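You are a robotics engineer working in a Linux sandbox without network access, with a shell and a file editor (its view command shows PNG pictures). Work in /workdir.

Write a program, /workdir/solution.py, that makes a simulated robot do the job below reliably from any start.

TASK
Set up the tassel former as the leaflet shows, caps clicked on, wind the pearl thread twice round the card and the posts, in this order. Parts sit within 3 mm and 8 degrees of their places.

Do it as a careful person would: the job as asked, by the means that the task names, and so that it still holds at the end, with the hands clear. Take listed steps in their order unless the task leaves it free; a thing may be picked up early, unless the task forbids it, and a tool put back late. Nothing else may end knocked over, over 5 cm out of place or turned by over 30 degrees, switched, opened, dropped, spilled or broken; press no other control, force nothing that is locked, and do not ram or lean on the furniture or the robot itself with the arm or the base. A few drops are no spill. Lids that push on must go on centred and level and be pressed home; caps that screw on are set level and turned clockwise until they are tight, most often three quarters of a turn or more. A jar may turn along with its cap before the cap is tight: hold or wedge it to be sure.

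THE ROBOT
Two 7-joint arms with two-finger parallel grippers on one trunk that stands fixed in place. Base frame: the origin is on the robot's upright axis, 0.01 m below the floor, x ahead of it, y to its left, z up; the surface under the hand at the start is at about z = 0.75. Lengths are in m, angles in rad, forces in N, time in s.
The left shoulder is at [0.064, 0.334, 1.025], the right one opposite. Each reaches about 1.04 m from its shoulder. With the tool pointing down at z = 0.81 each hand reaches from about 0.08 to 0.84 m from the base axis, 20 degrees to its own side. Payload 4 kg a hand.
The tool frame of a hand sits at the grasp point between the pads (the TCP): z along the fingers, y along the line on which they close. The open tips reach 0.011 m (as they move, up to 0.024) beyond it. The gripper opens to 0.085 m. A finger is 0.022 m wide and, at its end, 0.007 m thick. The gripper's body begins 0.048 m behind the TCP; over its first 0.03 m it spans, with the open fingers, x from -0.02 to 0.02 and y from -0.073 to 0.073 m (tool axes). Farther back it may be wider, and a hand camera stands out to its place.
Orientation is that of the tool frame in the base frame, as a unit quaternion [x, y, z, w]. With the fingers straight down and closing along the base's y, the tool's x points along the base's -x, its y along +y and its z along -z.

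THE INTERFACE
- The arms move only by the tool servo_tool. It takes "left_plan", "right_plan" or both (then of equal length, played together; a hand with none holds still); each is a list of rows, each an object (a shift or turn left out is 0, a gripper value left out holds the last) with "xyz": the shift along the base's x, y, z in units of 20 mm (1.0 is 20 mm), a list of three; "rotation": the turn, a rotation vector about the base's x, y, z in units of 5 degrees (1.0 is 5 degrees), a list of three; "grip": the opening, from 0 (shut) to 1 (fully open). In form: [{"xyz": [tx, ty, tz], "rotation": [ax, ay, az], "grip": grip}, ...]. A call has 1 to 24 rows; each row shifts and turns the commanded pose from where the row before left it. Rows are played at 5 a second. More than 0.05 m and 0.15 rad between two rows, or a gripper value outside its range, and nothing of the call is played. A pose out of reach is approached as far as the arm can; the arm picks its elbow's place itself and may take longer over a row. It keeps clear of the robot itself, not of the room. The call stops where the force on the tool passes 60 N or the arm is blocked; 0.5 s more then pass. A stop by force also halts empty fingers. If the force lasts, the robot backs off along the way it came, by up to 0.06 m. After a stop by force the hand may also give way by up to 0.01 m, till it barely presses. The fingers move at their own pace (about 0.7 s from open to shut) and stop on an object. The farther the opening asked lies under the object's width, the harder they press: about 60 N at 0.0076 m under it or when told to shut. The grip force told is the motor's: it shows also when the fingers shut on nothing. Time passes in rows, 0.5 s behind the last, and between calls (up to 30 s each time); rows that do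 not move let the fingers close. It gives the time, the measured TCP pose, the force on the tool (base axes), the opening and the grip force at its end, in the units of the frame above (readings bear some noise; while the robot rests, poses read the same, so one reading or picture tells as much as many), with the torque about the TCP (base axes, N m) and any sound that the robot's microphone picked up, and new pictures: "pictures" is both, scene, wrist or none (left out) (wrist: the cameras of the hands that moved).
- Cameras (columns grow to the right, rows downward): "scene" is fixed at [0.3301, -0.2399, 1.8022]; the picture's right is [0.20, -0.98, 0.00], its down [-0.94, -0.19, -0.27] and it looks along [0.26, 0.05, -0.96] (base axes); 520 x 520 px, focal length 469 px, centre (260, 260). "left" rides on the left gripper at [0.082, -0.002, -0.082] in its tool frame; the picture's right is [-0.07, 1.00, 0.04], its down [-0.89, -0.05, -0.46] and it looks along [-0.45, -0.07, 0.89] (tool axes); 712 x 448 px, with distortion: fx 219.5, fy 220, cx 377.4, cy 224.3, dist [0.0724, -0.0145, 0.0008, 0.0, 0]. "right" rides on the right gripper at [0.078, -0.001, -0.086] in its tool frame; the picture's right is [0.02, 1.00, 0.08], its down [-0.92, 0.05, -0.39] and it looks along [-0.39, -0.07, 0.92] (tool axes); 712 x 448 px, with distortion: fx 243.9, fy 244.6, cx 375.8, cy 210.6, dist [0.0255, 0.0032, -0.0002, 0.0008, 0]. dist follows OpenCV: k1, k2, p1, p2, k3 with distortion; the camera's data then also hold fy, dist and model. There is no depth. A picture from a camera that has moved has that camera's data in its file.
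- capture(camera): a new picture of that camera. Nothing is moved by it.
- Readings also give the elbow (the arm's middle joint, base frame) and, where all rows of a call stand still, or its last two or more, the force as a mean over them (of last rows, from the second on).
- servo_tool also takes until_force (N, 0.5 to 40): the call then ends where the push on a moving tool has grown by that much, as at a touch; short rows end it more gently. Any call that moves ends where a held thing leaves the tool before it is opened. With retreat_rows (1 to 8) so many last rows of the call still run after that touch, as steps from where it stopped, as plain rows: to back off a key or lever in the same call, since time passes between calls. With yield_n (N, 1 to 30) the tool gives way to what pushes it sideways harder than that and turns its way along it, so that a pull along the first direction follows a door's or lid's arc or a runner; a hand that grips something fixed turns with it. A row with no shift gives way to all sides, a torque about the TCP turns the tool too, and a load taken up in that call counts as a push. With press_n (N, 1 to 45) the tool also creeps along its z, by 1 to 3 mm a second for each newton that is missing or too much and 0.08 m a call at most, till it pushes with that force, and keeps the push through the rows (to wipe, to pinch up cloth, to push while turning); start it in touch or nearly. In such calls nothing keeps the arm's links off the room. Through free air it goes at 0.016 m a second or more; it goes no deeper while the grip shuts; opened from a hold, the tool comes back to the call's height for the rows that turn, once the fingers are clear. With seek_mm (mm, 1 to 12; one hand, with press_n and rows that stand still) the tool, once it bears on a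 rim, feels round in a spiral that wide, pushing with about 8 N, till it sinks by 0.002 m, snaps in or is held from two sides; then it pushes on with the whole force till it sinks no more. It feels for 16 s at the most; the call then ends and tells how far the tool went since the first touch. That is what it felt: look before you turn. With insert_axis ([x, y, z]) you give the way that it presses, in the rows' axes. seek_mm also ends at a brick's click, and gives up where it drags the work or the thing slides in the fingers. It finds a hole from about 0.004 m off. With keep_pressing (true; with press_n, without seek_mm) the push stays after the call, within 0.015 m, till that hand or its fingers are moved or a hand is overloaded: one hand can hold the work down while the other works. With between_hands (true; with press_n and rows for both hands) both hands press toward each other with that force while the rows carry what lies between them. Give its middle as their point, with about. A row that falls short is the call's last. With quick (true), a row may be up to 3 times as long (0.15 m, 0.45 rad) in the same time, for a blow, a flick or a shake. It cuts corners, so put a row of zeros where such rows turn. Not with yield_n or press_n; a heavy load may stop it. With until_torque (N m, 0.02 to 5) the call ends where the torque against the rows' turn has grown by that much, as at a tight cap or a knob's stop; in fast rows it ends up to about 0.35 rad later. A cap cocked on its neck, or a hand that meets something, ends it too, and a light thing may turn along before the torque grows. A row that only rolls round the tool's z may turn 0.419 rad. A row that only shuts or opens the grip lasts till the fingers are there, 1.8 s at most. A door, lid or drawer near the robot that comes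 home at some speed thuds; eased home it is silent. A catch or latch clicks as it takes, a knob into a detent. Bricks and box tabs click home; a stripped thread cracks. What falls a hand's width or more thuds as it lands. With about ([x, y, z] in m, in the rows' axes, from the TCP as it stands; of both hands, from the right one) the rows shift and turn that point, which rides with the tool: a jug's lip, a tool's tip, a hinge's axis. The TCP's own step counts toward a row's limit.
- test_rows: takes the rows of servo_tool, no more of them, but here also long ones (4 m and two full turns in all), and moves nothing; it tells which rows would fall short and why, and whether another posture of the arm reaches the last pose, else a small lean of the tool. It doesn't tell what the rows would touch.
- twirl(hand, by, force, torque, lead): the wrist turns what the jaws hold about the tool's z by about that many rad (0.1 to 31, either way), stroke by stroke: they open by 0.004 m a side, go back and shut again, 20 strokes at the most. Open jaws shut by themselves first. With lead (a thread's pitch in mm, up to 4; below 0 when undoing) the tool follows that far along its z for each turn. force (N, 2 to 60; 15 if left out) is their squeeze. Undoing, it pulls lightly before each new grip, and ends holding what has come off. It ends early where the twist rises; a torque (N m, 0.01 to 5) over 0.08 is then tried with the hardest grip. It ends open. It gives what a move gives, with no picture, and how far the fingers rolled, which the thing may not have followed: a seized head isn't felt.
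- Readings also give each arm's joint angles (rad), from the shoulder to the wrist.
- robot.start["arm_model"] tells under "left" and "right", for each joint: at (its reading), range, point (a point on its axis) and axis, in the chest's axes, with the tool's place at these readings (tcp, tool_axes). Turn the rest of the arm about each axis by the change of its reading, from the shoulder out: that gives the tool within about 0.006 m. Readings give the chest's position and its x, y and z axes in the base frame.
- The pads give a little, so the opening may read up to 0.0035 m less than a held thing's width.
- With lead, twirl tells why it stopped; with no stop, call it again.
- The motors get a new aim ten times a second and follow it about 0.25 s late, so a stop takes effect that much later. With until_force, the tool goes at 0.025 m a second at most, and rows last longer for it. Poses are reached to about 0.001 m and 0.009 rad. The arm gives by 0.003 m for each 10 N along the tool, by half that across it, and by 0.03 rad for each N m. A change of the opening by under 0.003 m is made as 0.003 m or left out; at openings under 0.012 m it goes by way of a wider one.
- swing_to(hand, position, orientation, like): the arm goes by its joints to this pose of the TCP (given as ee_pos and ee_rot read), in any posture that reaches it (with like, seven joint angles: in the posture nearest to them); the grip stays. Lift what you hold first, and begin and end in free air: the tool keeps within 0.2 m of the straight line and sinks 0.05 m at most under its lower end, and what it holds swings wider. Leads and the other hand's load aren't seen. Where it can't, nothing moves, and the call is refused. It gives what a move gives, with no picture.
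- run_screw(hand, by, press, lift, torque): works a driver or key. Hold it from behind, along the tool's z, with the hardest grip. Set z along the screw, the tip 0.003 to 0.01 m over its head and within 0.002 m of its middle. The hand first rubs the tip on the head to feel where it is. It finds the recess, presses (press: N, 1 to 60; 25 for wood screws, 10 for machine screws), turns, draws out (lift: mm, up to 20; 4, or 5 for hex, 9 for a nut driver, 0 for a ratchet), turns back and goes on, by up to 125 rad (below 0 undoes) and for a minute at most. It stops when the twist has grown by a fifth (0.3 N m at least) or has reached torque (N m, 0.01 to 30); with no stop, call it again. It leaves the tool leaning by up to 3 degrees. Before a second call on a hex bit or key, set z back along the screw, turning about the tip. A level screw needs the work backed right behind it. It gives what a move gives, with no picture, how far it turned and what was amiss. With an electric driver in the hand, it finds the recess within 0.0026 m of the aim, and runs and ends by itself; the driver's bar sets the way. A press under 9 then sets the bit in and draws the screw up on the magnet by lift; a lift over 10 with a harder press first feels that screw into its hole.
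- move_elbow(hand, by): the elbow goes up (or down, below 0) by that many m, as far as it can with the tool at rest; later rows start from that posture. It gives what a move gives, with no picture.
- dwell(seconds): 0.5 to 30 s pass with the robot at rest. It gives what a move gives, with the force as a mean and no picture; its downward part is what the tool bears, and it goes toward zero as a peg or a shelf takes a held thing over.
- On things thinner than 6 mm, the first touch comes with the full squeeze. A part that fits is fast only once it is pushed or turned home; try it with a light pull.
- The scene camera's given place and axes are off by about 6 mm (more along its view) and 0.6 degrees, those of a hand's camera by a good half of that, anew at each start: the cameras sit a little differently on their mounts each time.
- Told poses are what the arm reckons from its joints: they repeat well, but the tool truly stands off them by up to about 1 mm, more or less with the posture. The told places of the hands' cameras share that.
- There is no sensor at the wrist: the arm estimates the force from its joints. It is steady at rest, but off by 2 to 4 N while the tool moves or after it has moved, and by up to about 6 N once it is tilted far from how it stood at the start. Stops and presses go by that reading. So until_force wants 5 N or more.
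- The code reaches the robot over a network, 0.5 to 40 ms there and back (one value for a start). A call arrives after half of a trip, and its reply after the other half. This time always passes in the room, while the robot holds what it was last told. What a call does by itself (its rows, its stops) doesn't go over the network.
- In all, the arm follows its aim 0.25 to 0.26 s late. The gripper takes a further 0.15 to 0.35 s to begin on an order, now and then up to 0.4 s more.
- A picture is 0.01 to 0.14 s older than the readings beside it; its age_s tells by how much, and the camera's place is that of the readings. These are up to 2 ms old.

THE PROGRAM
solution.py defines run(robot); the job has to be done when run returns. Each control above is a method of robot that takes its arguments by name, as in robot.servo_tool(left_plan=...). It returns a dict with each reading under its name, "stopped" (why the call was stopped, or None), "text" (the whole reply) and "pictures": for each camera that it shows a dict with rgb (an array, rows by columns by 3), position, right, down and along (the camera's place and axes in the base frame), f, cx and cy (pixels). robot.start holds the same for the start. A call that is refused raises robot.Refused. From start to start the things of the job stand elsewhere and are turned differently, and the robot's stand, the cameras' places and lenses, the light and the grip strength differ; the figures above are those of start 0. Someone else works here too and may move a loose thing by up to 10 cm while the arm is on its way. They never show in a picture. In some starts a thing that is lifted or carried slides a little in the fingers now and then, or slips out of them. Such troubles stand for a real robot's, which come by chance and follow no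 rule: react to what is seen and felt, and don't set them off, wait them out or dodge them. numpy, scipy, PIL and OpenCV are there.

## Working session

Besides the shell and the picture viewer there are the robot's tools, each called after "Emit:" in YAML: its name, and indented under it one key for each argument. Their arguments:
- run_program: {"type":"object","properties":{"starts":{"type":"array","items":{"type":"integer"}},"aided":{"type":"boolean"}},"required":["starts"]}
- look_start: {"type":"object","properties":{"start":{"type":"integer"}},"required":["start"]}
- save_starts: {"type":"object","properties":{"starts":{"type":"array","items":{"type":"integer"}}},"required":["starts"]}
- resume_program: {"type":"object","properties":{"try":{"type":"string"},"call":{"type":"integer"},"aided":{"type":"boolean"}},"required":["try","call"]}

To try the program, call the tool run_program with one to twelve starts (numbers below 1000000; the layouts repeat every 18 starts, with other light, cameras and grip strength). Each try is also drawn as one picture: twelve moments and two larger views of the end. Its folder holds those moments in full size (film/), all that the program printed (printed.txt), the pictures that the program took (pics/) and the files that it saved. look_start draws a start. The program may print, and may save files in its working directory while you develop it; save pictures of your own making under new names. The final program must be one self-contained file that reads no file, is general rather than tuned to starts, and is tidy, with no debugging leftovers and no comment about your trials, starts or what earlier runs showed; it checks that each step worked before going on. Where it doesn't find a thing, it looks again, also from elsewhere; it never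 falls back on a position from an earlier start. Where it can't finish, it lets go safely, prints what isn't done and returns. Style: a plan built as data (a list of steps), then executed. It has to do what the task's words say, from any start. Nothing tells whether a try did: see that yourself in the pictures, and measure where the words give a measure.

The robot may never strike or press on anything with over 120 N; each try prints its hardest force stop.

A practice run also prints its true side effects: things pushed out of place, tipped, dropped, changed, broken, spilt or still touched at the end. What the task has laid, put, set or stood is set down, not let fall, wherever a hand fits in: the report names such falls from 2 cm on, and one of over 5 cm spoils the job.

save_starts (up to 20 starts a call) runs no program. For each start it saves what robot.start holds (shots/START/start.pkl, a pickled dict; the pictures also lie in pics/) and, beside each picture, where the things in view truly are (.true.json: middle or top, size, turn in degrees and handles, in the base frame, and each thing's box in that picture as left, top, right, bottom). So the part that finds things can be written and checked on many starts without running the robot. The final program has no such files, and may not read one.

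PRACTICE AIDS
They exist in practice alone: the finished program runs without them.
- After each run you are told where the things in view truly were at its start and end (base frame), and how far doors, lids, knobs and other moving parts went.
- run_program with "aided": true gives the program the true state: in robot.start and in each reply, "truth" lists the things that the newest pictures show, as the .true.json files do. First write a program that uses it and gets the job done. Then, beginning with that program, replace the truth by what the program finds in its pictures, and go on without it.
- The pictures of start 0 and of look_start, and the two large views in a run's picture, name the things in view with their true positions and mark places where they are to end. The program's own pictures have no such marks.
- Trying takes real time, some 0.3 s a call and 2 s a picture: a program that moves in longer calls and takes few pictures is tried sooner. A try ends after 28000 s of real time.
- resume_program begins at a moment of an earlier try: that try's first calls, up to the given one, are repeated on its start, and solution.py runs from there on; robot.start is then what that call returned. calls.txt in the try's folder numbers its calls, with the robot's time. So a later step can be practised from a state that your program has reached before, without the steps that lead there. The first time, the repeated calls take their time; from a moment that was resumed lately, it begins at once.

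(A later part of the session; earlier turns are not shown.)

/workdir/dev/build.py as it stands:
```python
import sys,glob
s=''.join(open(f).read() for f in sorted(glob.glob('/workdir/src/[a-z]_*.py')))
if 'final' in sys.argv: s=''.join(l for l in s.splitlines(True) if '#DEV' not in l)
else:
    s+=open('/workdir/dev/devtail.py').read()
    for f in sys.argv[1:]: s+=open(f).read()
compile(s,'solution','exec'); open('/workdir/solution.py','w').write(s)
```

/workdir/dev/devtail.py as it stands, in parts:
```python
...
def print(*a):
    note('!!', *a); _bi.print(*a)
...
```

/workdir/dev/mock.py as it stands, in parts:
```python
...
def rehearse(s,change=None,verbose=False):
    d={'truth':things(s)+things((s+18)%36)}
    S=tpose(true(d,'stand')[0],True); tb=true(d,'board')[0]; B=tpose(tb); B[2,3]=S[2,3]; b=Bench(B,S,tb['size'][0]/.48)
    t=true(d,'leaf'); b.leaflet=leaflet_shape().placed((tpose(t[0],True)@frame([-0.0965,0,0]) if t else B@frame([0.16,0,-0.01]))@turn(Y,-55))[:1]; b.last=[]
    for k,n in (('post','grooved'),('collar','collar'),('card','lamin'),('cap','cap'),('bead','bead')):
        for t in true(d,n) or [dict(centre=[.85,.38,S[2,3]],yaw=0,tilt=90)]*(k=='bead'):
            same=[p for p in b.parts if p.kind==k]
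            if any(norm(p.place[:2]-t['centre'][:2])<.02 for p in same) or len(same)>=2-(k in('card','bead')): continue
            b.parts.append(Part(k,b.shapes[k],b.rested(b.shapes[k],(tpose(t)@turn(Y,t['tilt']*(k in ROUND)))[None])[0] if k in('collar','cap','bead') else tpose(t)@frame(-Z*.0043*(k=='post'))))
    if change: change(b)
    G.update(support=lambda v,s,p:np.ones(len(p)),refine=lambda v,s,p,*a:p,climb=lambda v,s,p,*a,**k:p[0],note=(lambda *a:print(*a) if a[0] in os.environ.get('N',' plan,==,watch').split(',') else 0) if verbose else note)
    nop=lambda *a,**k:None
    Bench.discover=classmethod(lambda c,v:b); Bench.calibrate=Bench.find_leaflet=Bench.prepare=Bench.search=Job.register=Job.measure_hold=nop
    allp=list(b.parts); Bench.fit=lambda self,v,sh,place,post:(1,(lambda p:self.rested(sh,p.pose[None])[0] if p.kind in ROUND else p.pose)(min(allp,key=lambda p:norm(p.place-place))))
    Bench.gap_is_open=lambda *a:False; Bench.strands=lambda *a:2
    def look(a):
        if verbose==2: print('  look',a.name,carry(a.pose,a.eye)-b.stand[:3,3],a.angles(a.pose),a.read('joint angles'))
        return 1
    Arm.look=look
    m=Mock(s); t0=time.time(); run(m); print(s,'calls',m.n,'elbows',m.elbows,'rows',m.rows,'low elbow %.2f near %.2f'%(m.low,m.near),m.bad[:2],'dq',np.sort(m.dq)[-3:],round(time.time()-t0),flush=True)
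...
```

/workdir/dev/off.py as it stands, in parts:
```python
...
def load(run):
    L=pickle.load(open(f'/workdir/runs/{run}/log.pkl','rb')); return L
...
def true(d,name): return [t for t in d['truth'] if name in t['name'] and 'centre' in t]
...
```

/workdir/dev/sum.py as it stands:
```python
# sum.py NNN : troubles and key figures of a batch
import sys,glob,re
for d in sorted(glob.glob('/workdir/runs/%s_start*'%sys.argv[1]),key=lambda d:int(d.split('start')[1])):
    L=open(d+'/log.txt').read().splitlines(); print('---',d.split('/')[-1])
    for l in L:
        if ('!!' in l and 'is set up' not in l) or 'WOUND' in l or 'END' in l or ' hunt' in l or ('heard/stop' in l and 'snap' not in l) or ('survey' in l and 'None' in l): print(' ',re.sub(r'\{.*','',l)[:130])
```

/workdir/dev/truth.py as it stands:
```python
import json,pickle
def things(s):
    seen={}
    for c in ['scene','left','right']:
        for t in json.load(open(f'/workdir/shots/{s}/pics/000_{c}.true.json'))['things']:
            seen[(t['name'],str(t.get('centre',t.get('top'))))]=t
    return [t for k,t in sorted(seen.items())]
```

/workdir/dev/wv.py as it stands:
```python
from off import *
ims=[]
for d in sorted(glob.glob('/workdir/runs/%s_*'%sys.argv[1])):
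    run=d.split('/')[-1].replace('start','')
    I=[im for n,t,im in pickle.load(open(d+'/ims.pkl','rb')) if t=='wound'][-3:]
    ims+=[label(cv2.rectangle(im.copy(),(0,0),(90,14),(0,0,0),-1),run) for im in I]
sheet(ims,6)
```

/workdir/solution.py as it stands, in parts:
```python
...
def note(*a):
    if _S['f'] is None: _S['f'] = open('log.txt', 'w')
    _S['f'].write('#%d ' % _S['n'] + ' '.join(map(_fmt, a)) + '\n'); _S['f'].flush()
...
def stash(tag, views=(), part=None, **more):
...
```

```bash
cd /workdir/dev; sed -i 's/Bench.calibrate=Bench.find_leaflet=Bench.prepare/Bench.find_leaflet=lambda *a:True; Bench.calibrate=Bench.prepare/' mock.py; python3 sum.py 019 | cut -c1-200; python3 wv.py 019; python3 - <<'E'
import json,glob
f=glob.glob('/workdir/shots/0/pics/*scene*.true.json')+glob.glob('/workdir/shots/0/*scene*.true.json')
d=json.load(open(f[0]))
for t in (d if isinstance(d,list) else d.get('things',d)):
    if t['name'] in ('card','pearl thread','winding stand','laminate former card'): print(t)
E
grep -h "press" ../runs/019_*/log.txt | cut -c1-100; grep -h " lower" ../runs/019_*/log.txt | awk '{print $3,$4,$5}' | sort | uniq -c
```

```text
--- 019_start50
  #349  WOUND -841.9 [0.96 0.99] 2 
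  #351 END clock 826.0 cpu 105.2 wall 1141.6
--- 019_start121
  #300  WOUND -836.3 [0.90 0.94] 2 
  #301 END clock 697.9 cpu 103.2 wall 1084.3
--- 019_start122
  #318  WOUND -828.1 [0.97 1.00] 2 
  #320 END clock 767.7 cpu 99.1 wall 1125.2
--- 019_start123
  #183 !! cap clicked on the right post: the cap is no longer under the hand
  #319  WOUND -809.3 [0.94 0.95] 2 
  #320 END clock 728.0 cpu 106.0 wall 1116.2
--- 019_start124
  #299  WOUND -828.4 [0.94 0.99] 2 
  #301 END clock 719.8 cpu 91.4 wall 1128.6
--- 019_start125
  #289  WOUND -840.7 [0.98 1.00] 2 
  #291 END clock 683.8 cpu 87.7 wall 1051.2
--- 019_start126
  #122 !! collar on the left post: the collar is no longer under the hand
  #327  WOUND -819.5 [0.77 0.89] 2 
  #328 END clock 786.3 cpu 97.0 wall 1191.4
--- 019_start127
  #314  WOUND -831.4 [0.95 1.02] 3 
  #317 END clock 757.3 cpu 92.4 wall 1124.7
--- 019_start128
  #232 !! cap clicked on the left post: the cap is no longer under the hand
  #324  WOUND -819.1 [0.95 0.96] 2 
  #325 END clock 748.1 cpu 104.3 wall 1131.0
--- 019_start129
  #105 !! collar on the right post: the collar is no longer under the hand
  #324  WOUND -826.3 [0.91 0.96] 2 
  #326 END clock 793.2 cpu 119.2 wall 1196.6
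--- 019_start130
  #274  WOUND -839.4 [0.96 0.98] 2 
  #275 END clock 636.6 cpu 87.0 wall 1012.0
--- 019_start131
  #282  WOUND -814.3 [0.94 0.98] 2 
  #284 END clock 665.2 cpu 88.9 wall 1042.5
{'name': 'laminate former card', 'centre': [0.606, -0.401, 0.796], 'size': [0.044, 0.002, 0.074], 'yaw': -86.0, 'tilt': 3, 'foot_top_z': [0.759, 0.833], 'box': [343, 272, 369, 283]}
{'name': 'pearl thread', 'centre': [0.758, 0.2, 0.753], 'corners': [[0.619, 0.209, 0.753], [0.786, 0.043, 0.771], [0.876, 0.262, 0.751], [0.763, 0.317, 0.759]], 'top_z': 0.773, 'box': [69, 133, 180, 233]}
{'name': 'card', 'top': [0.619, -0.221, 0.831], 'size': [0.007, 0.074], 'yaw': 92.0}
{'name': 'winding stand', 'centre': [0.62, -0.249, 0.776], 'size': [0.13, 0.093, 0.033], 'yaw': -88.0, 'tilt': 0, 'foot_top_z': [0.759, 0.792], 'box': [257, 240, 318, 287]}
#207  press True [1.50 0.13 0.75] [0.30 -0.80 27.8] None
#247  press False [2.6 0.94 1.04] [-1.00 -1.50 26.1] None
#250  press True [3.9 0.54 0.64] [-0.90 0.10 36.6] None
#220  press True [1.28 0.70 0.28] [-1.60 -1.30 24.4] None
#212  press True [1.00 0.94 0.97] [-0.70 -1.20 25.5] None
#256  press True [1.37 1.40 1.00] [-2.7 -3.0 21.4] None
#196  press True [0.82 -0.05 -0.69] [0.50 -0.10 26.5] None
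#230  press True [1.27 0.84 -0.24] [1.90 -1.20 24.4] None
#191  press True [1.82 2.1 0.43] [-0.20 -0.60 25.9] None
#225  press True [2.4 1.39 0.45] [1.30 0.20 24.4] None
#223  press True [1.49 1.22 0.17] [0.00 -0.10 30.7] None
#256  press True [1.31 0.50 0.57] [-1.50 1.30 29.2] None
#219  press True [2.7 2.1 1.07] [-2.7 -2.8 29.4] None
#251  press True [1.10 1.91 0.68] [-2.6 -3.0 27.4] None
#211  press True [1.38 1.57 -0.19] [-2.2 -4.6 27.6] None
#272  press True [2.6 2.2 0.22] [-3.0 -3.1 26.8] None
#254  press True [2.0 2.2 -0.46] [-0.60 0.10 26.3] None
#193  press True [1.50 0.51 0.26] [-1.30 1.90 20.4] None
#225  press True [0.68 1.36 0.71] [0.10 1.60 21.7] None
#183  press True [1.29 0.21 -0.08] [-0.20 0.10 22.9] None
#217  press True [1.81 0.24 -0.39] [-0.40 0.90 22.7] None
#220  press True [1.53 -0.10 0.09] [-0.90 -1.00 24.0] None
#298  press True [2.3 1.55 0.52] [-1.10 -0.80 26.8] None
      1 [-1.30 0] 6
      3 [0 -1.10] 6
      2 [0 0] 10
     97 [0 0] 6
      4 [0 1.10] 6
      2 [1.30 0] 6
```

View /workdir/v/a.png

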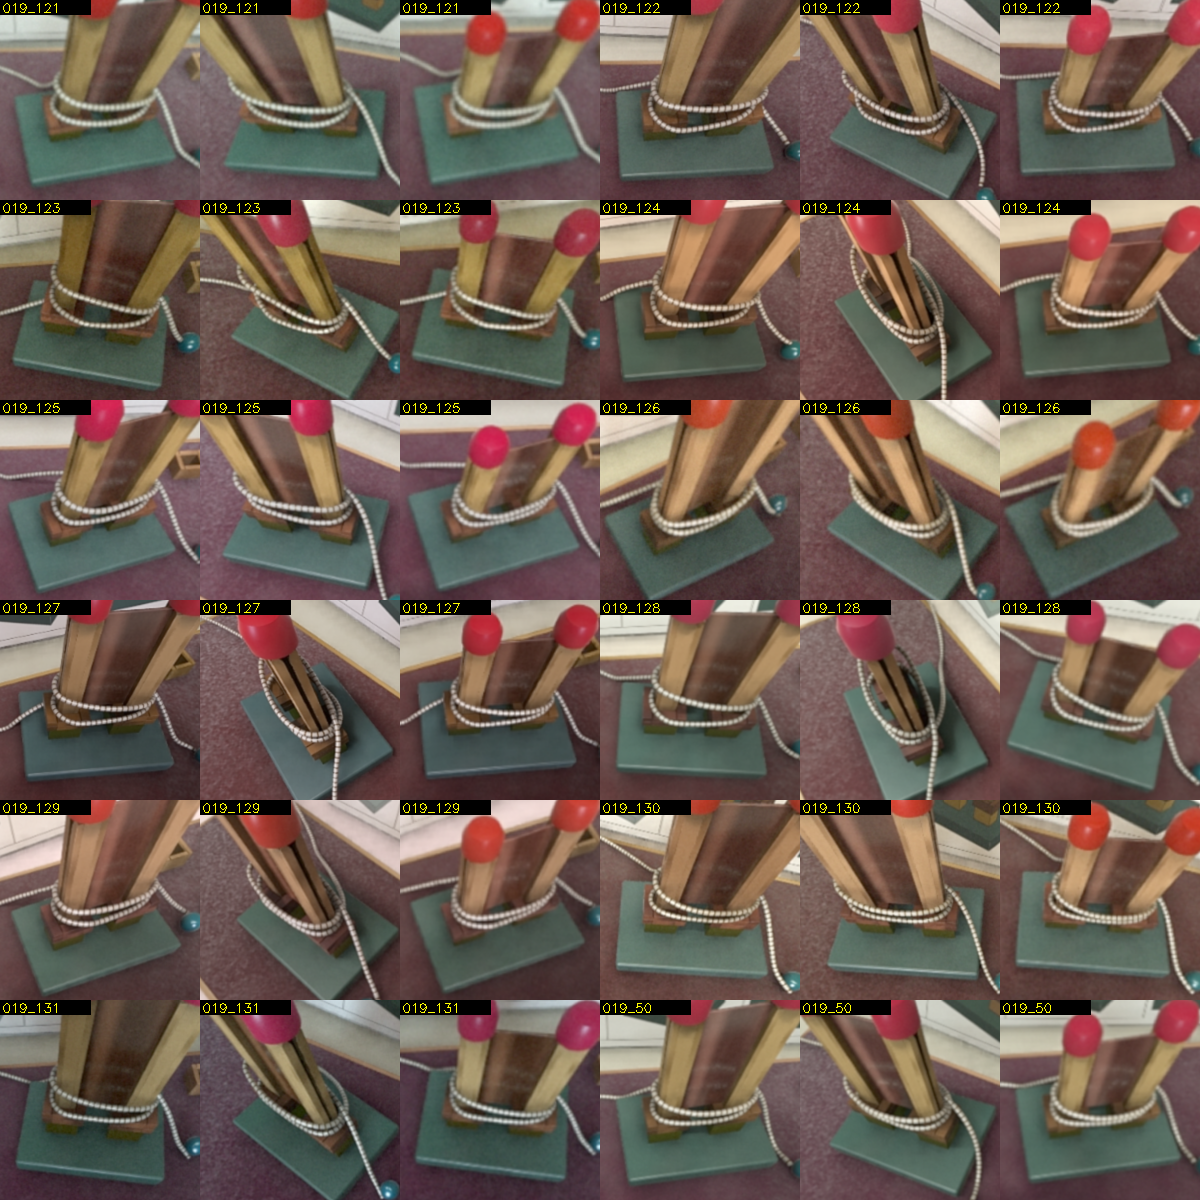

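```bash
cd /workdir/dev; python3 build.py; python3 mock.py 3 | tail -2; python3 build.py final; cp -r ../src ../src_019; cp ../solution.py ../src_019/final.txt; grep -c "DEV\|note(\|stash(" ../solution.py; tail -50 ../solution.py
```

```text
The former is set up and the thread is wound twice round it.
3 calls 218 elbows 19 rows 2214 low elbow 1.00 near 0.18 [] dq [0.17 0.18 0.18] 19
0
            caps.append(support(tops, cap.shape, pose[None])[0])
        return self.bead_is_round() and bench.strands(views) > 0 and min(caps) > FOUND


class Step(NamedTuple):
    aim: str
    do: Callable
    check: Callable
    arguments: tuple = ()


PLAN = [
    Step("find the things", Job.survey, Job.is_parked),
    Step("right post in its socket", Job.mount, Job.is_seated, ("post", -1)),
    Step("left post in its socket", Job.mount, Job.is_seated, ("post", 1)),
    Step("collar on the right post", Job.mount, Job.is_seated, ("collar", -1)),
    Step("collar on the left post", Job.mount, Job.is_seated, ("collar", 1)),
    Step("card in the grooves", Job.mount, Job.is_seated, ("card", 0)),
    Step("cap clicked on the right post", Job.mount, Job.is_seated, ("cap", -1)),
    Step("cap clicked on the left post", Job.mount, Job.is_seated, ("cap", 1)),
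    Step("thread wound twice round the finished former", Job.wind, Job.is_wound),
    Step("hands clear", Job.park, Job.is_parked),
]
TRIES = 6


def attempt(job, step, action, times=1):
    """Run one of a step's actions; after each trouble, make things safe. Gives its result, or None."""
    for _ in range(times):
        try:
            return action(job, *step.arguments)
        except (Trouble, ValueError) as trouble:
            print(f"{step.aim}: {trouble}")
            job.recover()
    return None


def run(robot):
    job = Job(robot)
    for number, step in enumerate(PLAN):
        for _ in range(TRIES):
            attempt(job, step, step.do)
            if attempt(job, step, step.check, times=3):
                break
        else:
            if job.bench:
                attempt(job, PLAN[-1], Job.park)
            print("Not done:", "; ".join(step.aim for step in PLAN[number:-1]))
            return
    print("The former is set up and the thread is wound twice round it.")
```

Emit:
run_program:
  starts: [1000,1001,1002,1003,1004,1005,1006,1007,1008,1009,1010,1011]

```text
start 1000: the program ran to its end; ended at 734 s after 312 calls; force stops 0; side effects: none; picture: runs/020_start1000/film.png
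truly, at the start (base frame, m): grooved post middle [0.674, -0.28, 0.818], turned 87.0 degrees; post collar middle [0.514, -0.087, 0.765], turned 91.0 degrees; grooved post middle [0.651, -0.337, 0.818], turned 85.0 degrees; post collar middle [0.532, -0.202, 0.765], turned 154.0 degrees; laminate former card middle [0.601, -0.309, 0.798], turned -93.0 degrees; red post cap middle [0.493, -0.262, 0.768], turned 125.0 degrees; red post cap middle [0.516, -0.411, 0.758], turned -171.0 degrees; pearl thread middle [0.733, 0.293, 0.755]; card top [0.624, -0.099, 0.835], turned 73.0 degrees; winding stand middle [0.615, -0.127, 0.777], turned -107.0 degrees; maroon winding board middle [0.613, -0.145, 0.763], turned -93.0 degrees; reel holder middle [0.811, 0.197, 0.772], turned -107.0 degrees; teal end bead middle [0.703, 0.358, 0.759], turned 114.0 degrees; brass bush middle [0.745, 0.063, 1.407], turned -93.0 degrees
truly, at the end (base frame, m): grooved post middle [0.623, -0.1, 0.834], turned 73.0 degrees; post collar middle [0.624, -0.099, 0.8], turned 73.0 degrees; grooved post middle [0.606, -0.154, 0.834], turned 73.0 degrees; post collar middle [0.606, -0.153, 0.8], turned 73.0 degrees; laminate former card middle [0.614, -0.127, 0.845], turned -107.0 degrees; red post cap middle [0.606, -0.154, 0.894], turned 155.0 degrees; red post cap middle [0.623, -0.1, 0.894], turned -125.0 degrees; pearl thread middle [0.651, -0.033, 0.786]; card top [0.623, -0.099, 0.835], turned 73.0 degrees; pink kurti middle [0.603, -0.678, 0.781], its own corners (two of the hem, then the upper outer ends) [[0.603, -0.599, 0.751], [0.607, -0.672, 0.751], [0.502, -0.722, 0.75], [0.683, -0.628, 0.75]], the middle of its top edge [0.575, -0.761, 0.754], 20% lying open; teal end bead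 middle [0.577, -0.224, 0.768], turned 61.0 degrees; maroon winding board middle [0.613, -0.145, 0.763], turned -93.0 degrees; winding stand middle [0.615, -0.127, 0.777], turned -107.0 degrees; reel holder middle [0.811, 0.197, 0.772], turned -107.0 degrees
The former is set up and the thread is wound twice round it.

start 1001: the program ran to its end; ended at 687 s after 297 calls; force stops 0; side effects: none; picture: runs/020_start1001/film.png
truly, at the start (base frame, m): grooved post middle [0.755, -0.217, 0.799], turned 95.0 degrees; post collar middle [0.595, 0.005, 0.748], turned -7.0 degrees; grooved post middle [0.751, -0.302, 0.799], turned 89.0 degrees; post collar middle [0.55, -0.1, 0.738], turned 159.0 degrees; laminate former card middle [0.682, -0.27, 0.78], turned -91.0 degrees; red post cap middle [0.599, -0.303, 0.751], turned 81.0 degrees; red post cap middle [0.711, -0.399, 0.741], turned 48.0 degrees; pearl thread middle [0.745, 0.311, 0.738]; card top [0.701, -0.078, 0.816], turned 103.0 degrees; maroon winding board middle [0.689, -0.111, 0.746], turned -91.0 degrees; winding stand middle [0.708, -0.105, 0.759], turned -77.0 degrees
truly, at the end (base frame, m): grooved post middle [0.714, -0.132, 0.815], turned 103.0 degrees; post collar middle [0.714, -0.133, 0.782], turned -77.0 degrees; grooved post middle [0.702, -0.078, 0.815], turned 103.0 degrees; post collar middle [0.702, -0.078, 0.782], turned 103.0 degrees; laminate former card middle [0.707, -0.105, 0.826], turned -78.0 degrees; red post cap middle [0.713, -0.132, 0.873], turned 120.0 degrees; red post cap middle [0.702, -0.078, 0.873], turned 145.0 degrees; pearl thread middle [0.731, 0.011, 0.77]; card top [0.702, -0.078, 0.816], turned 103.0 degrees; pink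 kurti middle [0.695, -0.644, 0.764], its own corners (two of the hem, then the upper outer ends) [[0.693, -0.565, 0.734], [0.699, -0.637, 0.734], [0.596, -0.691, 0.734], [0.774, -0.591, 0.734]], the middle of its top edge [0.671, -0.728, 0.738], 20% lying open; teal end bead middle [0.657, -0.202, 0.75], turned 109.0 degrees
The former is set up and the thread is wound twice round it.

start 1002: the program ran to its end; ended at 683 s after 302 calls; force stops 0; side effects: none; picture: runs/020_start1002/film.png
truly, at the start (base frame, m): grooved post middle [0.767, -0.304, 0.806], turned 84.0 degrees; post collar middle [0.663, 0.121, 0.743], turned -15.0 degrees; grooved post middle [0.761, -0.368, 0.806], turned 84.0 degrees; post collar middle [0.621, -0.155, 0.753], turned -46.0 degrees; laminate former card middle [0.693, -0.329, 0.786], turned -96.0 degrees; red post cap middle [0.751, -0.425, 0.746], turned 146.0 degrees; red post cap middle [0.629, -0.328, 0.756], turned -111.0 degrees; pearl thread middle [0.927, 0.275, 0.74]; card top [0.719, -0.158, 0.823], turned 86.0 degrees; winding stand middle [0.717, -0.187, 0.764], turned -94.0 degrees; maroon winding board middle [0.713, -0.165, 0.751], turned -96.0 degrees
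truly, at the end (base frame, m): grooved post middle [0.714, -0.216, 0.822], turned 85.0 degrees; post collar middle [0.719, -0.158, 0.788], turned -95.0 degrees; grooved post middle [0.719, -0.159, 0.822], turned 86.0 degrees; post collar middle [0.714, -0.215, 0.788], turned -95.0 degrees; laminate former card middle [0.717, -0.188, 0.833], turned -96.0 degrees; red post cap middle [0.719, -0.159, 0.882], turned -72.0 degrees; red post cap middle [0.714, -0.216, 0.882], turned -48.0 degrees; pearl thread middle [0.788, -0.094, 0.77]; card top [0.719, -0.158, 0.823], turned 86.0 degrees; teal end bead middle [0.657, -0.277, 0.755], turned -70.0 degrees; pink kurti middle [0.677, -0.698, 0.769], its own corners (two of the hem, then the upper outer ends) [[0.68, -0.618, 0.738], [0.681, -0.691, 0.738], [0.574, -0.736, 0.738], [0.759, -0.651, 0.738]], the middle of its top edge [0.645, -0.779, 0.742], 20% lying open; winding stand middle [0.717, -0.187, 0.764], turned -94.0 degrees
The former is set up and the thread is wound twice round it.

start 1003: the program ran to its end; ended at 655 s after 284 calls; force stops 0; side effects: none; picture: runs/020_start1003/film.png
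truly, at the start (base frame, m): grooved post middle [0.76, -0.289, 0.816], turned 92.0 degrees; post collar middle [0.549, -0.053, 0.758], turned 48.0 degrees; grooved post middle [0.738, -0.36, 0.816], turned 93.0 degrees; post collar middle [0.59, -0.201, 0.762], turned 51.0 degrees; laminate former card middle [0.69, -0.324, 0.796], turned -88.0 degrees; red post cap middle [0.663, -0.268, 0.765], turned -108.0 degrees; red post cap middle [0.562, -0.308, 0.756], turned -57.0 degrees; pearl thread middle [0.813, 0.227, 0.751]; card top [0.672, -0.117, 0.833], turned 99.0 degrees; winding stand middle [0.677, -0.146, 0.774], turned -81.0 degrees; teal end bead middle [0.663, 0.279, 0.756], turned 108.0 degrees; maroon winding board middle [0.688, -0.16, 0.76], turned -88.0 degrees; brass bush middle [0.801, 0.059, 1.405], turned -88.0 degrees; black spacer middle [0.799, 0.119, 1.41], turned -88.0 degrees; brass bush middle [0.803, 0.004, 1.405], turned -88.0 degrees; brass bush middle [0.804, -0.051, 1.405], turned -88.0 degrees
truly, at the end (base frame, m): grooved post middle [0.672, -0.118, 0.831], turned 99.0 degrees; post collar middle [0.672, -0.118, 0.798], turned -81.0 degrees; grooved post middle [0.682, -0.174, 0.831], turned 99.0 degrees; post collar middle [0.681, -0.175, 0.798], turned 99.0 degrees; laminate former card middle [0.677, -0.146, 0.842], turned -81.0 degrees; red post cap middle [0.682, -0.174, 0.891], turned -112.0 degrees; red post cap middle [0.672, -0.118, 0.891], turned -59.0 degrees; pearl thread middle [0.737, -0.053, 0.781]; card top [0.672, -0.117, 0.833], turned 99.0 degrees; teal end bead middle [0.631, -0.259, 0.765], turned -104.0 degrees; pink kurti middle [0.724, -0.692, 0.779], its own corners (two of the hem, then the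 upper outer ends) [[0.717, -0.613, 0.748], [0.727, -0.685, 0.748], [0.627, -0.744, 0.748], [0.799, -0.635, 0.748]], the middle of its top edge [0.703, -0.777, 0.752], 20% lying open; winding stand middle [0.677, -0.146, 0.774], turned -81.0 degrees; maroon winding board middle [0.688, -0.16, 0.76], turned -88.0 degrees
The former is set up and the thread is wound twice round it.

start 1004: the program ran to its end; ended at 781 s after 322 calls; force stops 0; side effects: none; picture: runs/020_start1004/film.png
truly, at the start (base frame, m): grooved post middle [0.681, -0.345, 0.809], turned 92.0 degrees; post collar middle [0.565, -0.015, 0.758], turned -175.0 degrees; grooved post middle [0.694, -0.411, 0.809], turned 84.0 degrees; post collar middle [0.581, 0.073, 0.748], turned -63.0 degrees; laminate former card middle [0.629, -0.374, 0.79], turned -96.0 degrees; red post cap middle [0.531, -0.463, 0.751], turned 135.0 degrees; red post cap middle [0.508, -0.152, 0.751], turned 146.0 degrees; pearl thread middle [0.786, 0.217, 0.748]; card top [0.668, -0.176, 0.826], turned 90.0 degrees; teal end bead middle [0.635, 0.158, 0.751], turned 165.0 degrees; maroon winding board middle [0.649, -0.216, 0.756], turned -96.0 degrees; winding stand middle [0.668, -0.204, 0.769], turned -90.0 degrees; black spacer middle [0.798, 0.044, 1.405], turned -96.0 degrees
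truly, at the end (base frame, m): grooved post middle [0.668, -0.232, 0.824], turned 90.0 degrees; post collar middle [0.669, -0.176, 0.792], turned 90.0 degrees; grooved post middle [0.668, -0.176, 0.824], turned 90.0 degrees; post collar middle [0.668, -0.232, 0.792], turned -91.0 degrees; laminate former card middle [0.668, -0.204, 0.835], turned -90.0 degrees; red post cap middle [0.668, -0.231, 0.882], turned -152.0 degrees; red post cap middle [0.668, -0.176, 0.882], turned -113.0 degrees; pearl thread middle [0.738, -0.094, 0.775]; card top [0.668, -0.176, 0.826], turned 90.0 degrees; teal end bead middle [0.628, -0.301, 0.76], turned -76.0 degrees; maroon winding board middle [0.649, -0.216, 0.756], turned -96.0 degrees; pink kurti middle [0.61, -0.748, 0.774], its own corners (two of the hem, then the upper outer ends) [[0.614, -0.669, 0.744], [0.614, -0.742, 0.744], [0.507, -0.786, 0.744], [0.692, -0.702, 0.744]], the middle of its top edge [0.578, -0.829, 0.747], 20% lying open; winding stand middle [0.668, -0.204, 0.769], turned -90.0 degrees
The former is set up and the thread is wound twice round it.

start 1005: the program ran to its end; ended at 658 s after 282 calls; force stops 0; side effects: none; picture: runs/020_start1005/film.png
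truly, at the start (base frame, m): grooved post middle [0.707, -0.294, 0.797], turned 85.0 degrees; post collar middle [0.567, -0.184, 0.746], turned -21.0 degrees; grooved post middle [0.726, -0.365, 0.797], turned 83.0 degrees; post collar middle [0.596, -0.051, 0.746], turned 117.0 degrees; laminate former card middle [0.661, -0.328, 0.778], turned -97.0 degrees; red post cap middle [0.53, -0.336, 0.74], turned -169.0 degrees; red post cap middle [0.531, -0.266, 0.74], turned -168.0 degrees; pearl thread middle [0.78, 0.222, 0.736]; card top [0.701, -0.159, 0.814], turned 69.0 degrees; maroon winding board middle [0.682, -0.171, 0.744], turned -97.0 degrees; winding stand middle [0.691, -0.185, 0.758], turned -111.0 degrees
truly, at the end (base frame, m): grooved post middle [0.682, -0.208, 0.812], turned 69.0 degrees; post collar middle [0.702, -0.157, 0.78], turned -112.0 degrees; grooved post middle [0.702, -0.157, 0.812], turned 69.0 degrees; post collar middle [0.682, -0.208, 0.78], turned 68.0 degrees; laminate former card middle [0.692, -0.182, 0.823], turned -111.0 degrees; red post cap middle [0.702, -0.157, 0.87], turned -94.0 degrees; red post cap middle [0.682, -0.208, 0.87], turned -86.0 degrees; pearl thread middle [0.729, -0.061, 0.766]; card top [0.702, -0.156, 0.814], turned 69.0 degrees; teal end bead middle [0.641, -0.273, 0.749], turned -102.0 degrees; pink kurti middle [0.64, -0.703, 0.763], its own corners (two of the hem, then the upper outer ends) [[0.645, -0.624, 0.733], [0.645, -0.697, 0.733], [0.537, -0.741, 0.732], [0.723, -0.657, 0.732]], the middle of its top edge [0.608, -0.784, 0.736], 20% lying open; winding stand middle [0.692, -0.182, 0.758], turned -111.0 degrees; maroon winding board middle [0.682, -0.171, 0.744], turned -96.0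 degrees
The former is set up and the thread is wound twice round it.

start 1006: the program ran to its end; ended at 785 s after 327 calls; force stops 0; side effects: none; picture: runs/020_start1006/film.png
truly, at the start (base frame, m): grooved post middle [0.688, -0.286, 0.805], turned 90.0 degrees; post collar middle [0.638, 0.111, 0.745], turned 19.0 degrees; grooved post middle [0.668, -0.36, 0.805], turned 99.0 degrees; post collar middle [0.573, -0.012, 0.755], turned -80.0 degrees; laminate former card middle [0.619, -0.317, 0.786], turned -90.0 degrees; red post cap middle [0.529, -0.19, 0.757], turned 109.0 degrees; red post cap middle [0.549, -0.08, 0.757], turned 136.0 degrees; pearl thread middle [0.75, 0.294, 0.743]; card top [0.633, -0.108, 0.822], turned 86.0 degrees; winding stand middle [0.631, -0.136, 0.766], turned -94.0 degrees; maroon winding board middle [0.623, -0.16, 0.753], turned -90.0 degrees; pink kurti middle [0.637, -0.698, 0.771], its own corners (two of the hem, then the upper outer ends) [[0.631, -0.619, 0.741], [0.64, -0.691, 0.741], [0.539, -0.748, 0.741], [0.713, -0.643, 0.741]], the middle of its top edge [0.614, -0.783, 0.745], 20% lying open
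truly, at the end (base frame, m): grooved post middle [0.629, -0.163, 0.82], turned 86.0 degrees; post collar middle [0.633, -0.108, 0.788], turned -95.0 degrees; grooved post middle [0.633, -0.109, 0.82], turned 86.0 degrees; post collar middle [0.629, -0.163, 0.788], turned -95.0 degrees; laminate former card middle [0.631, -0.136, 0.831], turned -94.0 degrees; red post cap middle [0.629, -0.163, 0.878], turned 177.0 degrees; red post cap middle [0.633, -0.109, 0.878], turned -176.0 degrees; pearl thread middle [0.706, -0.025, 0.773]; card top [0.633, -0.108, 0.822], turned 86.0 degrees; teal end bead middle [0.606, -0.235, 0.758], turned -2.0 degrees; pink kurti middle [0.637, -0.698, 0.771], its own corners (two of the hem, then the upper outer ends) [[0.631, -0.619, 0.741], [0.64, -0.691, 0.741], [0.539, -0.748, 0.741], [0.713, -0.643, 0.741]], the middle of its top edge [0.614, -0.783, 0.745], 20% lying open; maroon winding board middle [0.623, -0.16, 0.753], turned -90.0 degrees; winding stand middle [0.631, -0.136, 0.766], turned -94.0 degrees
collar on the left post: the collar slipped out of the fingers
The former is set up and the thread is wound twice round it.

start 1007: the program ran to its end; ended at 704 s after 308 calls; force stops 0; side effects: none; picture: runs/020_start1007/film.png
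truly, at the start (base frame, m): grooved post middle [0.773, -0.236, 0.801], turned 112.0 degrees; post collar middle [0.521, -0.017, 0.741], turned 61.0 degrees; grooved post middle [0.761, -0.316, 0.801], turned 96.0 degrees; post collar middle [0.539, -0.325, 0.741], turned -34.0 degrees; laminate former card middle [0.69, -0.294, 0.782], turned -84.0 degrees; red post cap middle [0.684, -0.417, 0.744], turned -123.0 degrees; red post cap middle [0.764, -0.382, 0.744], turned 176.0 degrees; pearl thread middle [0.777, 0.331, 0.739]; card top [0.661, -0.122, 0.817], turned 110.0 degrees; winding stand middle [0.67, -0.148, 0.761], turned -70.0 degrees; maroon winding board middle [0.677, -0.139, 0.748], turned -84.0 degrees
truly, at the end (base frame, m): grooved post middle [0.661, -0.122, 0.815], turned 110.0 degrees; post collar middle [0.68, -0.173, 0.784], turned 110.0 degrees; grooved post middle [0.68, -0.173, 0.815], turned 110.0 degrees; post collar middle [0.661, -0.122, 0.784], turned -70.0 degrees; laminate former card middle [0.67, -0.148, 0.826], turned -71.0 degrees; red post cap middle [0.68, -0.173, 0.872], turned -111.0 degrees; red post cap middle [0.661, -0.122, 0.872], turned -97.0 degrees; pearl thread middle [0.781, 0.192, 0.74]; card top [0.661, -0.122, 0.817], turned 110.0 degrees; pink kurti middle [0.715, -0.659, 0.767], its own corners (two of the hem, then the upper outer ends) [[0.706, -0.58, 0.737], [0.718, -0.652, 0.737], [0.62, -0.713, 0.737], [0.789, -0.6, 0.737]], the middle of its top edge [0.697, -0.744, 0.74], 20% lying open; winding stand middle [0.67, -0.147, 0.761], turned -70.0 degrees
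thread wound twice round the finished former: the bead slipped out of the fingers
thread wound twice round the finished former: the fingers cannot get at the bead
thread wound twice round the finished former: the fingers cannot get at the bead
thread wound twice round the finished former: the fingers cannot get at the bead
thread wound twice round the finished former: the fingers cannot get at the bead
thread wound twice round the finished former: the fingers cannot get at the bead
Not done: thread wound twice round the finished former

start 1008: the program ran to its end; ended at 1186 s after 508 calls; force stops 0; side effects: none; picture: runs/020_start1008/film.png
truly, at the start (base frame, m): grooved post middle [0.647, -0.35, 0.815], turned 81.0 degrees; post collar middle [0.522, -0.25, 0.764], turned 148.0 degrees; grooved post middle [0.676, -0.425, 0.815], turned 94.0 degrees; post collar middle [0.496, -0.068, 0.764], turned -169.0 degrees; laminate former card middle [0.606, -0.401, 0.796], turned -86.0 degrees; red post cap middle [0.508, -0.388, 0.767], turned 145.0 degrees; red post cap middle [0.648, -0.517, 0.758], turned 19.0 degrees; pearl thread middle [0.758, 0.2, 0.753]; card top [0.619, -0.221, 0.831], turned 92.0 degrees; winding stand middle [0.62, -0.249, 0.776], turned -88.0 degrees; maroon winding board middle [0.598, -0.245, 0.763], turned -86.0 degrees
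truly, at the end (base frame, m): grooved post middle [0.621, -0.276, 0.83], turned 92.0 degrees; post collar middle [0.621, -0.276, 0.798], turned 92.0 degrees; grooved post middle [0.619, -0.221, 0.83], turned 91.0 degrees; post collar middle [0.619, -0.221, 0.798], turned 92.0 degrees; laminate former card middle [0.62, -0.248, 0.84], turned -87.0 degrees; red post cap middle [0.621, -0.276, 0.887], turned -7.0 degrees; red post cap middle [0.536, -0.726, 0.76], turned -21.0 degrees; pearl thread middle [0.758, 0.2, 0.753]; card top [0.619, -0.221, 0.831], turned 92.0 degrees; winding stand middle [0.62, -0.249, 0.776], turned -88.0 degrees; maroon winding board middle [0.598, -0.245, 0.763], turned -86.0 degrees; teal end bead middle [0.759, 0.327, 0.759], turned 110.0 degrees; pink kurti middle [0.605, -0.777, 0.78], its own corners (two of the hem, then the upper outer ends) [[0.605, -0.698, 0.751], [0.609, -0.77, 0.751], [0.505, -0.82, 0.751], [0.685, -0.726, 0.751]], the middle of its top edge [0.578, -0.859, 0.755], 20% lying open; former leaflet middle [0.853, -0.283, 0.882], turned -93.0 degrees
cap clicked on the right post: the cap slipped out of the fingers
cap clicked on the right post: the cap slipped out of the fingers
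cap clicked on the left post: no loose cap is to be seen
cap clicked on the left post: no loose cap is to be seen
cap clicked on the left post: no loose cap is to be seen
cap clicked on the left post: no loose cap is to be seen
cap clicked on the left post: no loose cap is to be seen
cap clicked on the left post: no loose cap is to be seen
Not done: cap clicked on the left post; thread wound twice round the finished former

start 1009: the program ran to its end; ended at 725 s after 293 calls; force stops 0; side effects: none; picture: runs/020_start1009/film.png
truly, at the start (base frame, m): grooved post middle [0.658, -0.304, 0.817], turned 89.0 degrees; post collar middle [0.469, -0.103, 0.762], turned -141.0 degrees; grooved post middle [0.657, -0.365, 0.817], turned 89.0 degrees; post collar middle [0.498, -0.017, 0.765], turned -135.0 degrees; laminate former card middle [0.588, -0.334, 0.797], turned -91.0 degrees; red post cap middle [0.494, -0.185, 0.768], turned 175.0 degrees; red post cap middle [0.689, -0.389, 0.768], turned 150.0 degrees; pearl thread middle [0.681, 0.241, 0.754]; card top [0.62, -0.15, 0.834], turned 75.0 degrees; winding stand middle [0.613, -0.177, 0.776], turned -105.0 degrees; maroon winding board middle [0.593, -0.174, 0.763], turned -91.0 degrees
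truly, at the end (base frame, m): grooved post middle [0.605, -0.204, 0.832], turned 75.0 degrees; post collar middle [0.605, -0.205, 0.799], turned 75.0 degrees; grooved post middle [0.62, -0.15, 0.832], turned 75.0 degrees; post collar middle [0.62, -0.15, 0.799], turned -105.0 degrees; laminate former card middle [0.612, -0.177, 0.843], turned -105.0 degrees; red post cap middle [0.605, -0.204, 0.891], turned -153.0 degrees; red post cap middle [0.62, -0.151, 0.891], turned -105.0 degrees; pearl thread middle [0.646, -0.057, 0.784]; card top [0.62, -0.15, 0.834], turned 75.0 degrees; teal end bead middle [0.584, -0.275, 0.767], turned 14.0 degrees; pink kurti middle [0.606, -0.708, 0.782], its own corners (two of the hem, then the upper outer ends) [[0.602, -0.628, 0.751], [0.61, -0.701, 0.751], [0.507, -0.756, 0.751], [0.683, -0.654, 0.751]], the middle of its top edge [0.582, -0.791, 0.755], 20% lying open; winding stand middle [0.613, -0.177, 0.776], turned -105.0 degrees; maroon winding board middle [0.593, -0.174, 0.763], turned -91.0 degrees; reel holder middle [0.812, 0.184, 0.773], turned -83.0 degrees
The former is set up and the thread is wound twice round it.

start 1010: the program ran to its end; ended at 679 s after 287 calls; force stops 0; side effects: none; picture: runs/020_start1010/film.png
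truly, at the start (base frame, m): grooved post middle [0.677, -0.272, 0.804], turned 86.0 degrees; post collar middle [0.58, 0.04, 0.75], turned 84.0 degrees; grooved post middle [0.672, -0.337, 0.804], turned 86.0 degrees; post collar middle [0.486, -0.022, 0.745], turned -68.0 degrees; laminate former card middle [0.602, -0.3, 0.784], turned -94.0 degrees; red post cap middle [0.531, -0.11, 0.753], turned 33.0 degrees; red post cap middle [0.525, -0.412, 0.743], turned 81.0 degrees; pearl thread middle [0.761, 0.244, 0.737]; card top [0.632, -0.081, 0.822], turned 79.0 degrees; winding stand middle [0.626, -0.11, 0.762], turned -101.0 degrees; maroon winding board middle [0.616, -0.133, 0.748], turned -94.0 degrees; teal end bead middle [0.657, 0.332, 0.743], turned 125.0 degrees; pink kurti middle [0.599, -0.666, 0.765], its own corners (two of the hem, then the upper outer ends) [[0.599, -0.586, 0.735], [0.603, -0.659, 0.735], [0.497, -0.708, 0.735], [0.679, -0.616, 0.735]], the middle of its top edge [0.57, -0.748, 0.739], 20% lying open; former leaflet middle [0.859, -0.174, 0.866], turned -94.0 degrees; reel holder middle [0.893, 0.147, 0.757], turned -97.0 degrees
truly, at the end (base frame, m): grooved post middle [0.62, -0.139, 0.82], turned 79.0 degrees; post collar middle [0.62, -0.139, 0.786], turned 78.0 degrees; grooved post middle [0.631, -0.082, 0.82], turned 79.0 degrees; post collar middle [0.632, -0.082, 0.786], turned -101.0 degrees; laminate former card middle [0.625, -0.111, 0.832], turned -101.0 degrees; red post cap middle [0.631, -0.082, 0.882], turned 56.0 degrees; red post cap middle [0.62, -0.139, 0.881], turned 127.0 degrees; pearl thread middle [0.708, -0.035, 0.77]; card top [0.632, -0.081, 0.822], turned 79.0 degrees; pink kurti middle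 [0.599, -0.666, 0.765], its own corners (two of the hem, then the upper outer ends) [[0.599, -0.586, 0.735], [0.603, -0.659, 0.735], [0.497, -0.708, 0.735], [0.679, -0.616, 0.735]], the middle of its top edge [0.57, -0.748, 0.739], 20% lying open; teal end bead middle [0.596, -0.214, 0.751], turned 0.0 degrees; maroon winding board middle [0.616, -0.133, 0.748], turned -94.0 degrees; winding stand middle [0.626, -0.11, 0.762], turned -101.0 degrees
The former is set up and the thread is wound twice round it.

start 1011: the program ran to its end; ended at 730 s after 304 calls; force stops 0; side effects: none; picture: runs/020_start1011/film.png
truly, at the start (base frame, m): grooved post middle [0.669, -0.257, 0.801], turned 85.0 degrees; post collar middle [0.499, 0.167, 0.739], turned 23.0 degrees; grooved post middle [0.684, -0.296, 0.801], turned 92.0 degrees; post collar middle [0.515, -0.059, 0.749], turned 172.0 degrees; laminate former card middle [0.612, -0.268, 0.781], turned -88.0 degrees; red post cap middle [0.629, -0.348, 0.742], turned -136.0 degrees; red post cap middle [0.538, -0.332, 0.751], turned 15.0 degrees; pearl thread middle [0.704, 0.316, 0.737]; card top [0.613, -0.091, 0.817], turned 94.0 degrees; winding stand middle [0.615, -0.119, 0.76], turned -86.0 degrees; maroon winding board middle [0.609, -0.108, 0.747], turned -88.0 degrees; pink kurti middle [0.65, -0.64, 0.765], its own corners (two of the hem, then the upper outer ends) [[0.642, -0.561, 0.735], [0.653, -0.632, 0.735], [0.554, -0.693, 0.734], [0.725, -0.582, 0.734]], the middle of its top edge [0.631, -0.724, 0.738], 20% lying open; teal end bead middle [0.617, 0.376, 0.743], turned 97.0 degrees
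truly, at the end (base frame, m): grooved post middle [0.618, -0.147, 0.816], turned 94.0 degrees; post collar middle [0.614, -0.091, 0.783], turned -86.0 degrees; grooved post middle [0.613, -0.091, 0.816], turned 94.0 degrees; post collar middle [0.617, -0.147, 0.783], turned 94.0 degrees; laminate former card middle [0.615, -0.119, 0.827], turned -85.0 degrees; red post cap middle [0.613, -0.091, 0.875], turned -131.0 degrees; red post cap middle [0.618, -0.146, 0.875], turned 68.0 degrees; pearl thread middle [0.686, -0.013, 0.767]; card top [0.613, -0.091, 0.817], turned 94.0 degrees; pink kurti middle [0.65, -0.64, 0.765], its own corners (two of the hem, then the upper outer ends) [[0.642, -0.561, 0.735], [0.653, -0.632, 0.735], [0.554, -0.693, 0.734], [0.725, -0.582, 0.734]], the middle of its top edge [0.631, -0.724, 0.738], 20% lying open; teal end bead middle [0.604, -0.215, 0.75], turned -14.0 degrees; reel holder middle [0.812, 0.24, 0.756], turned -92.0 degrees; winding stand middle [0.616, -0.119, 0.76], turned -86.0 degrees
The former is set up and the thread is wound twice round it.
```

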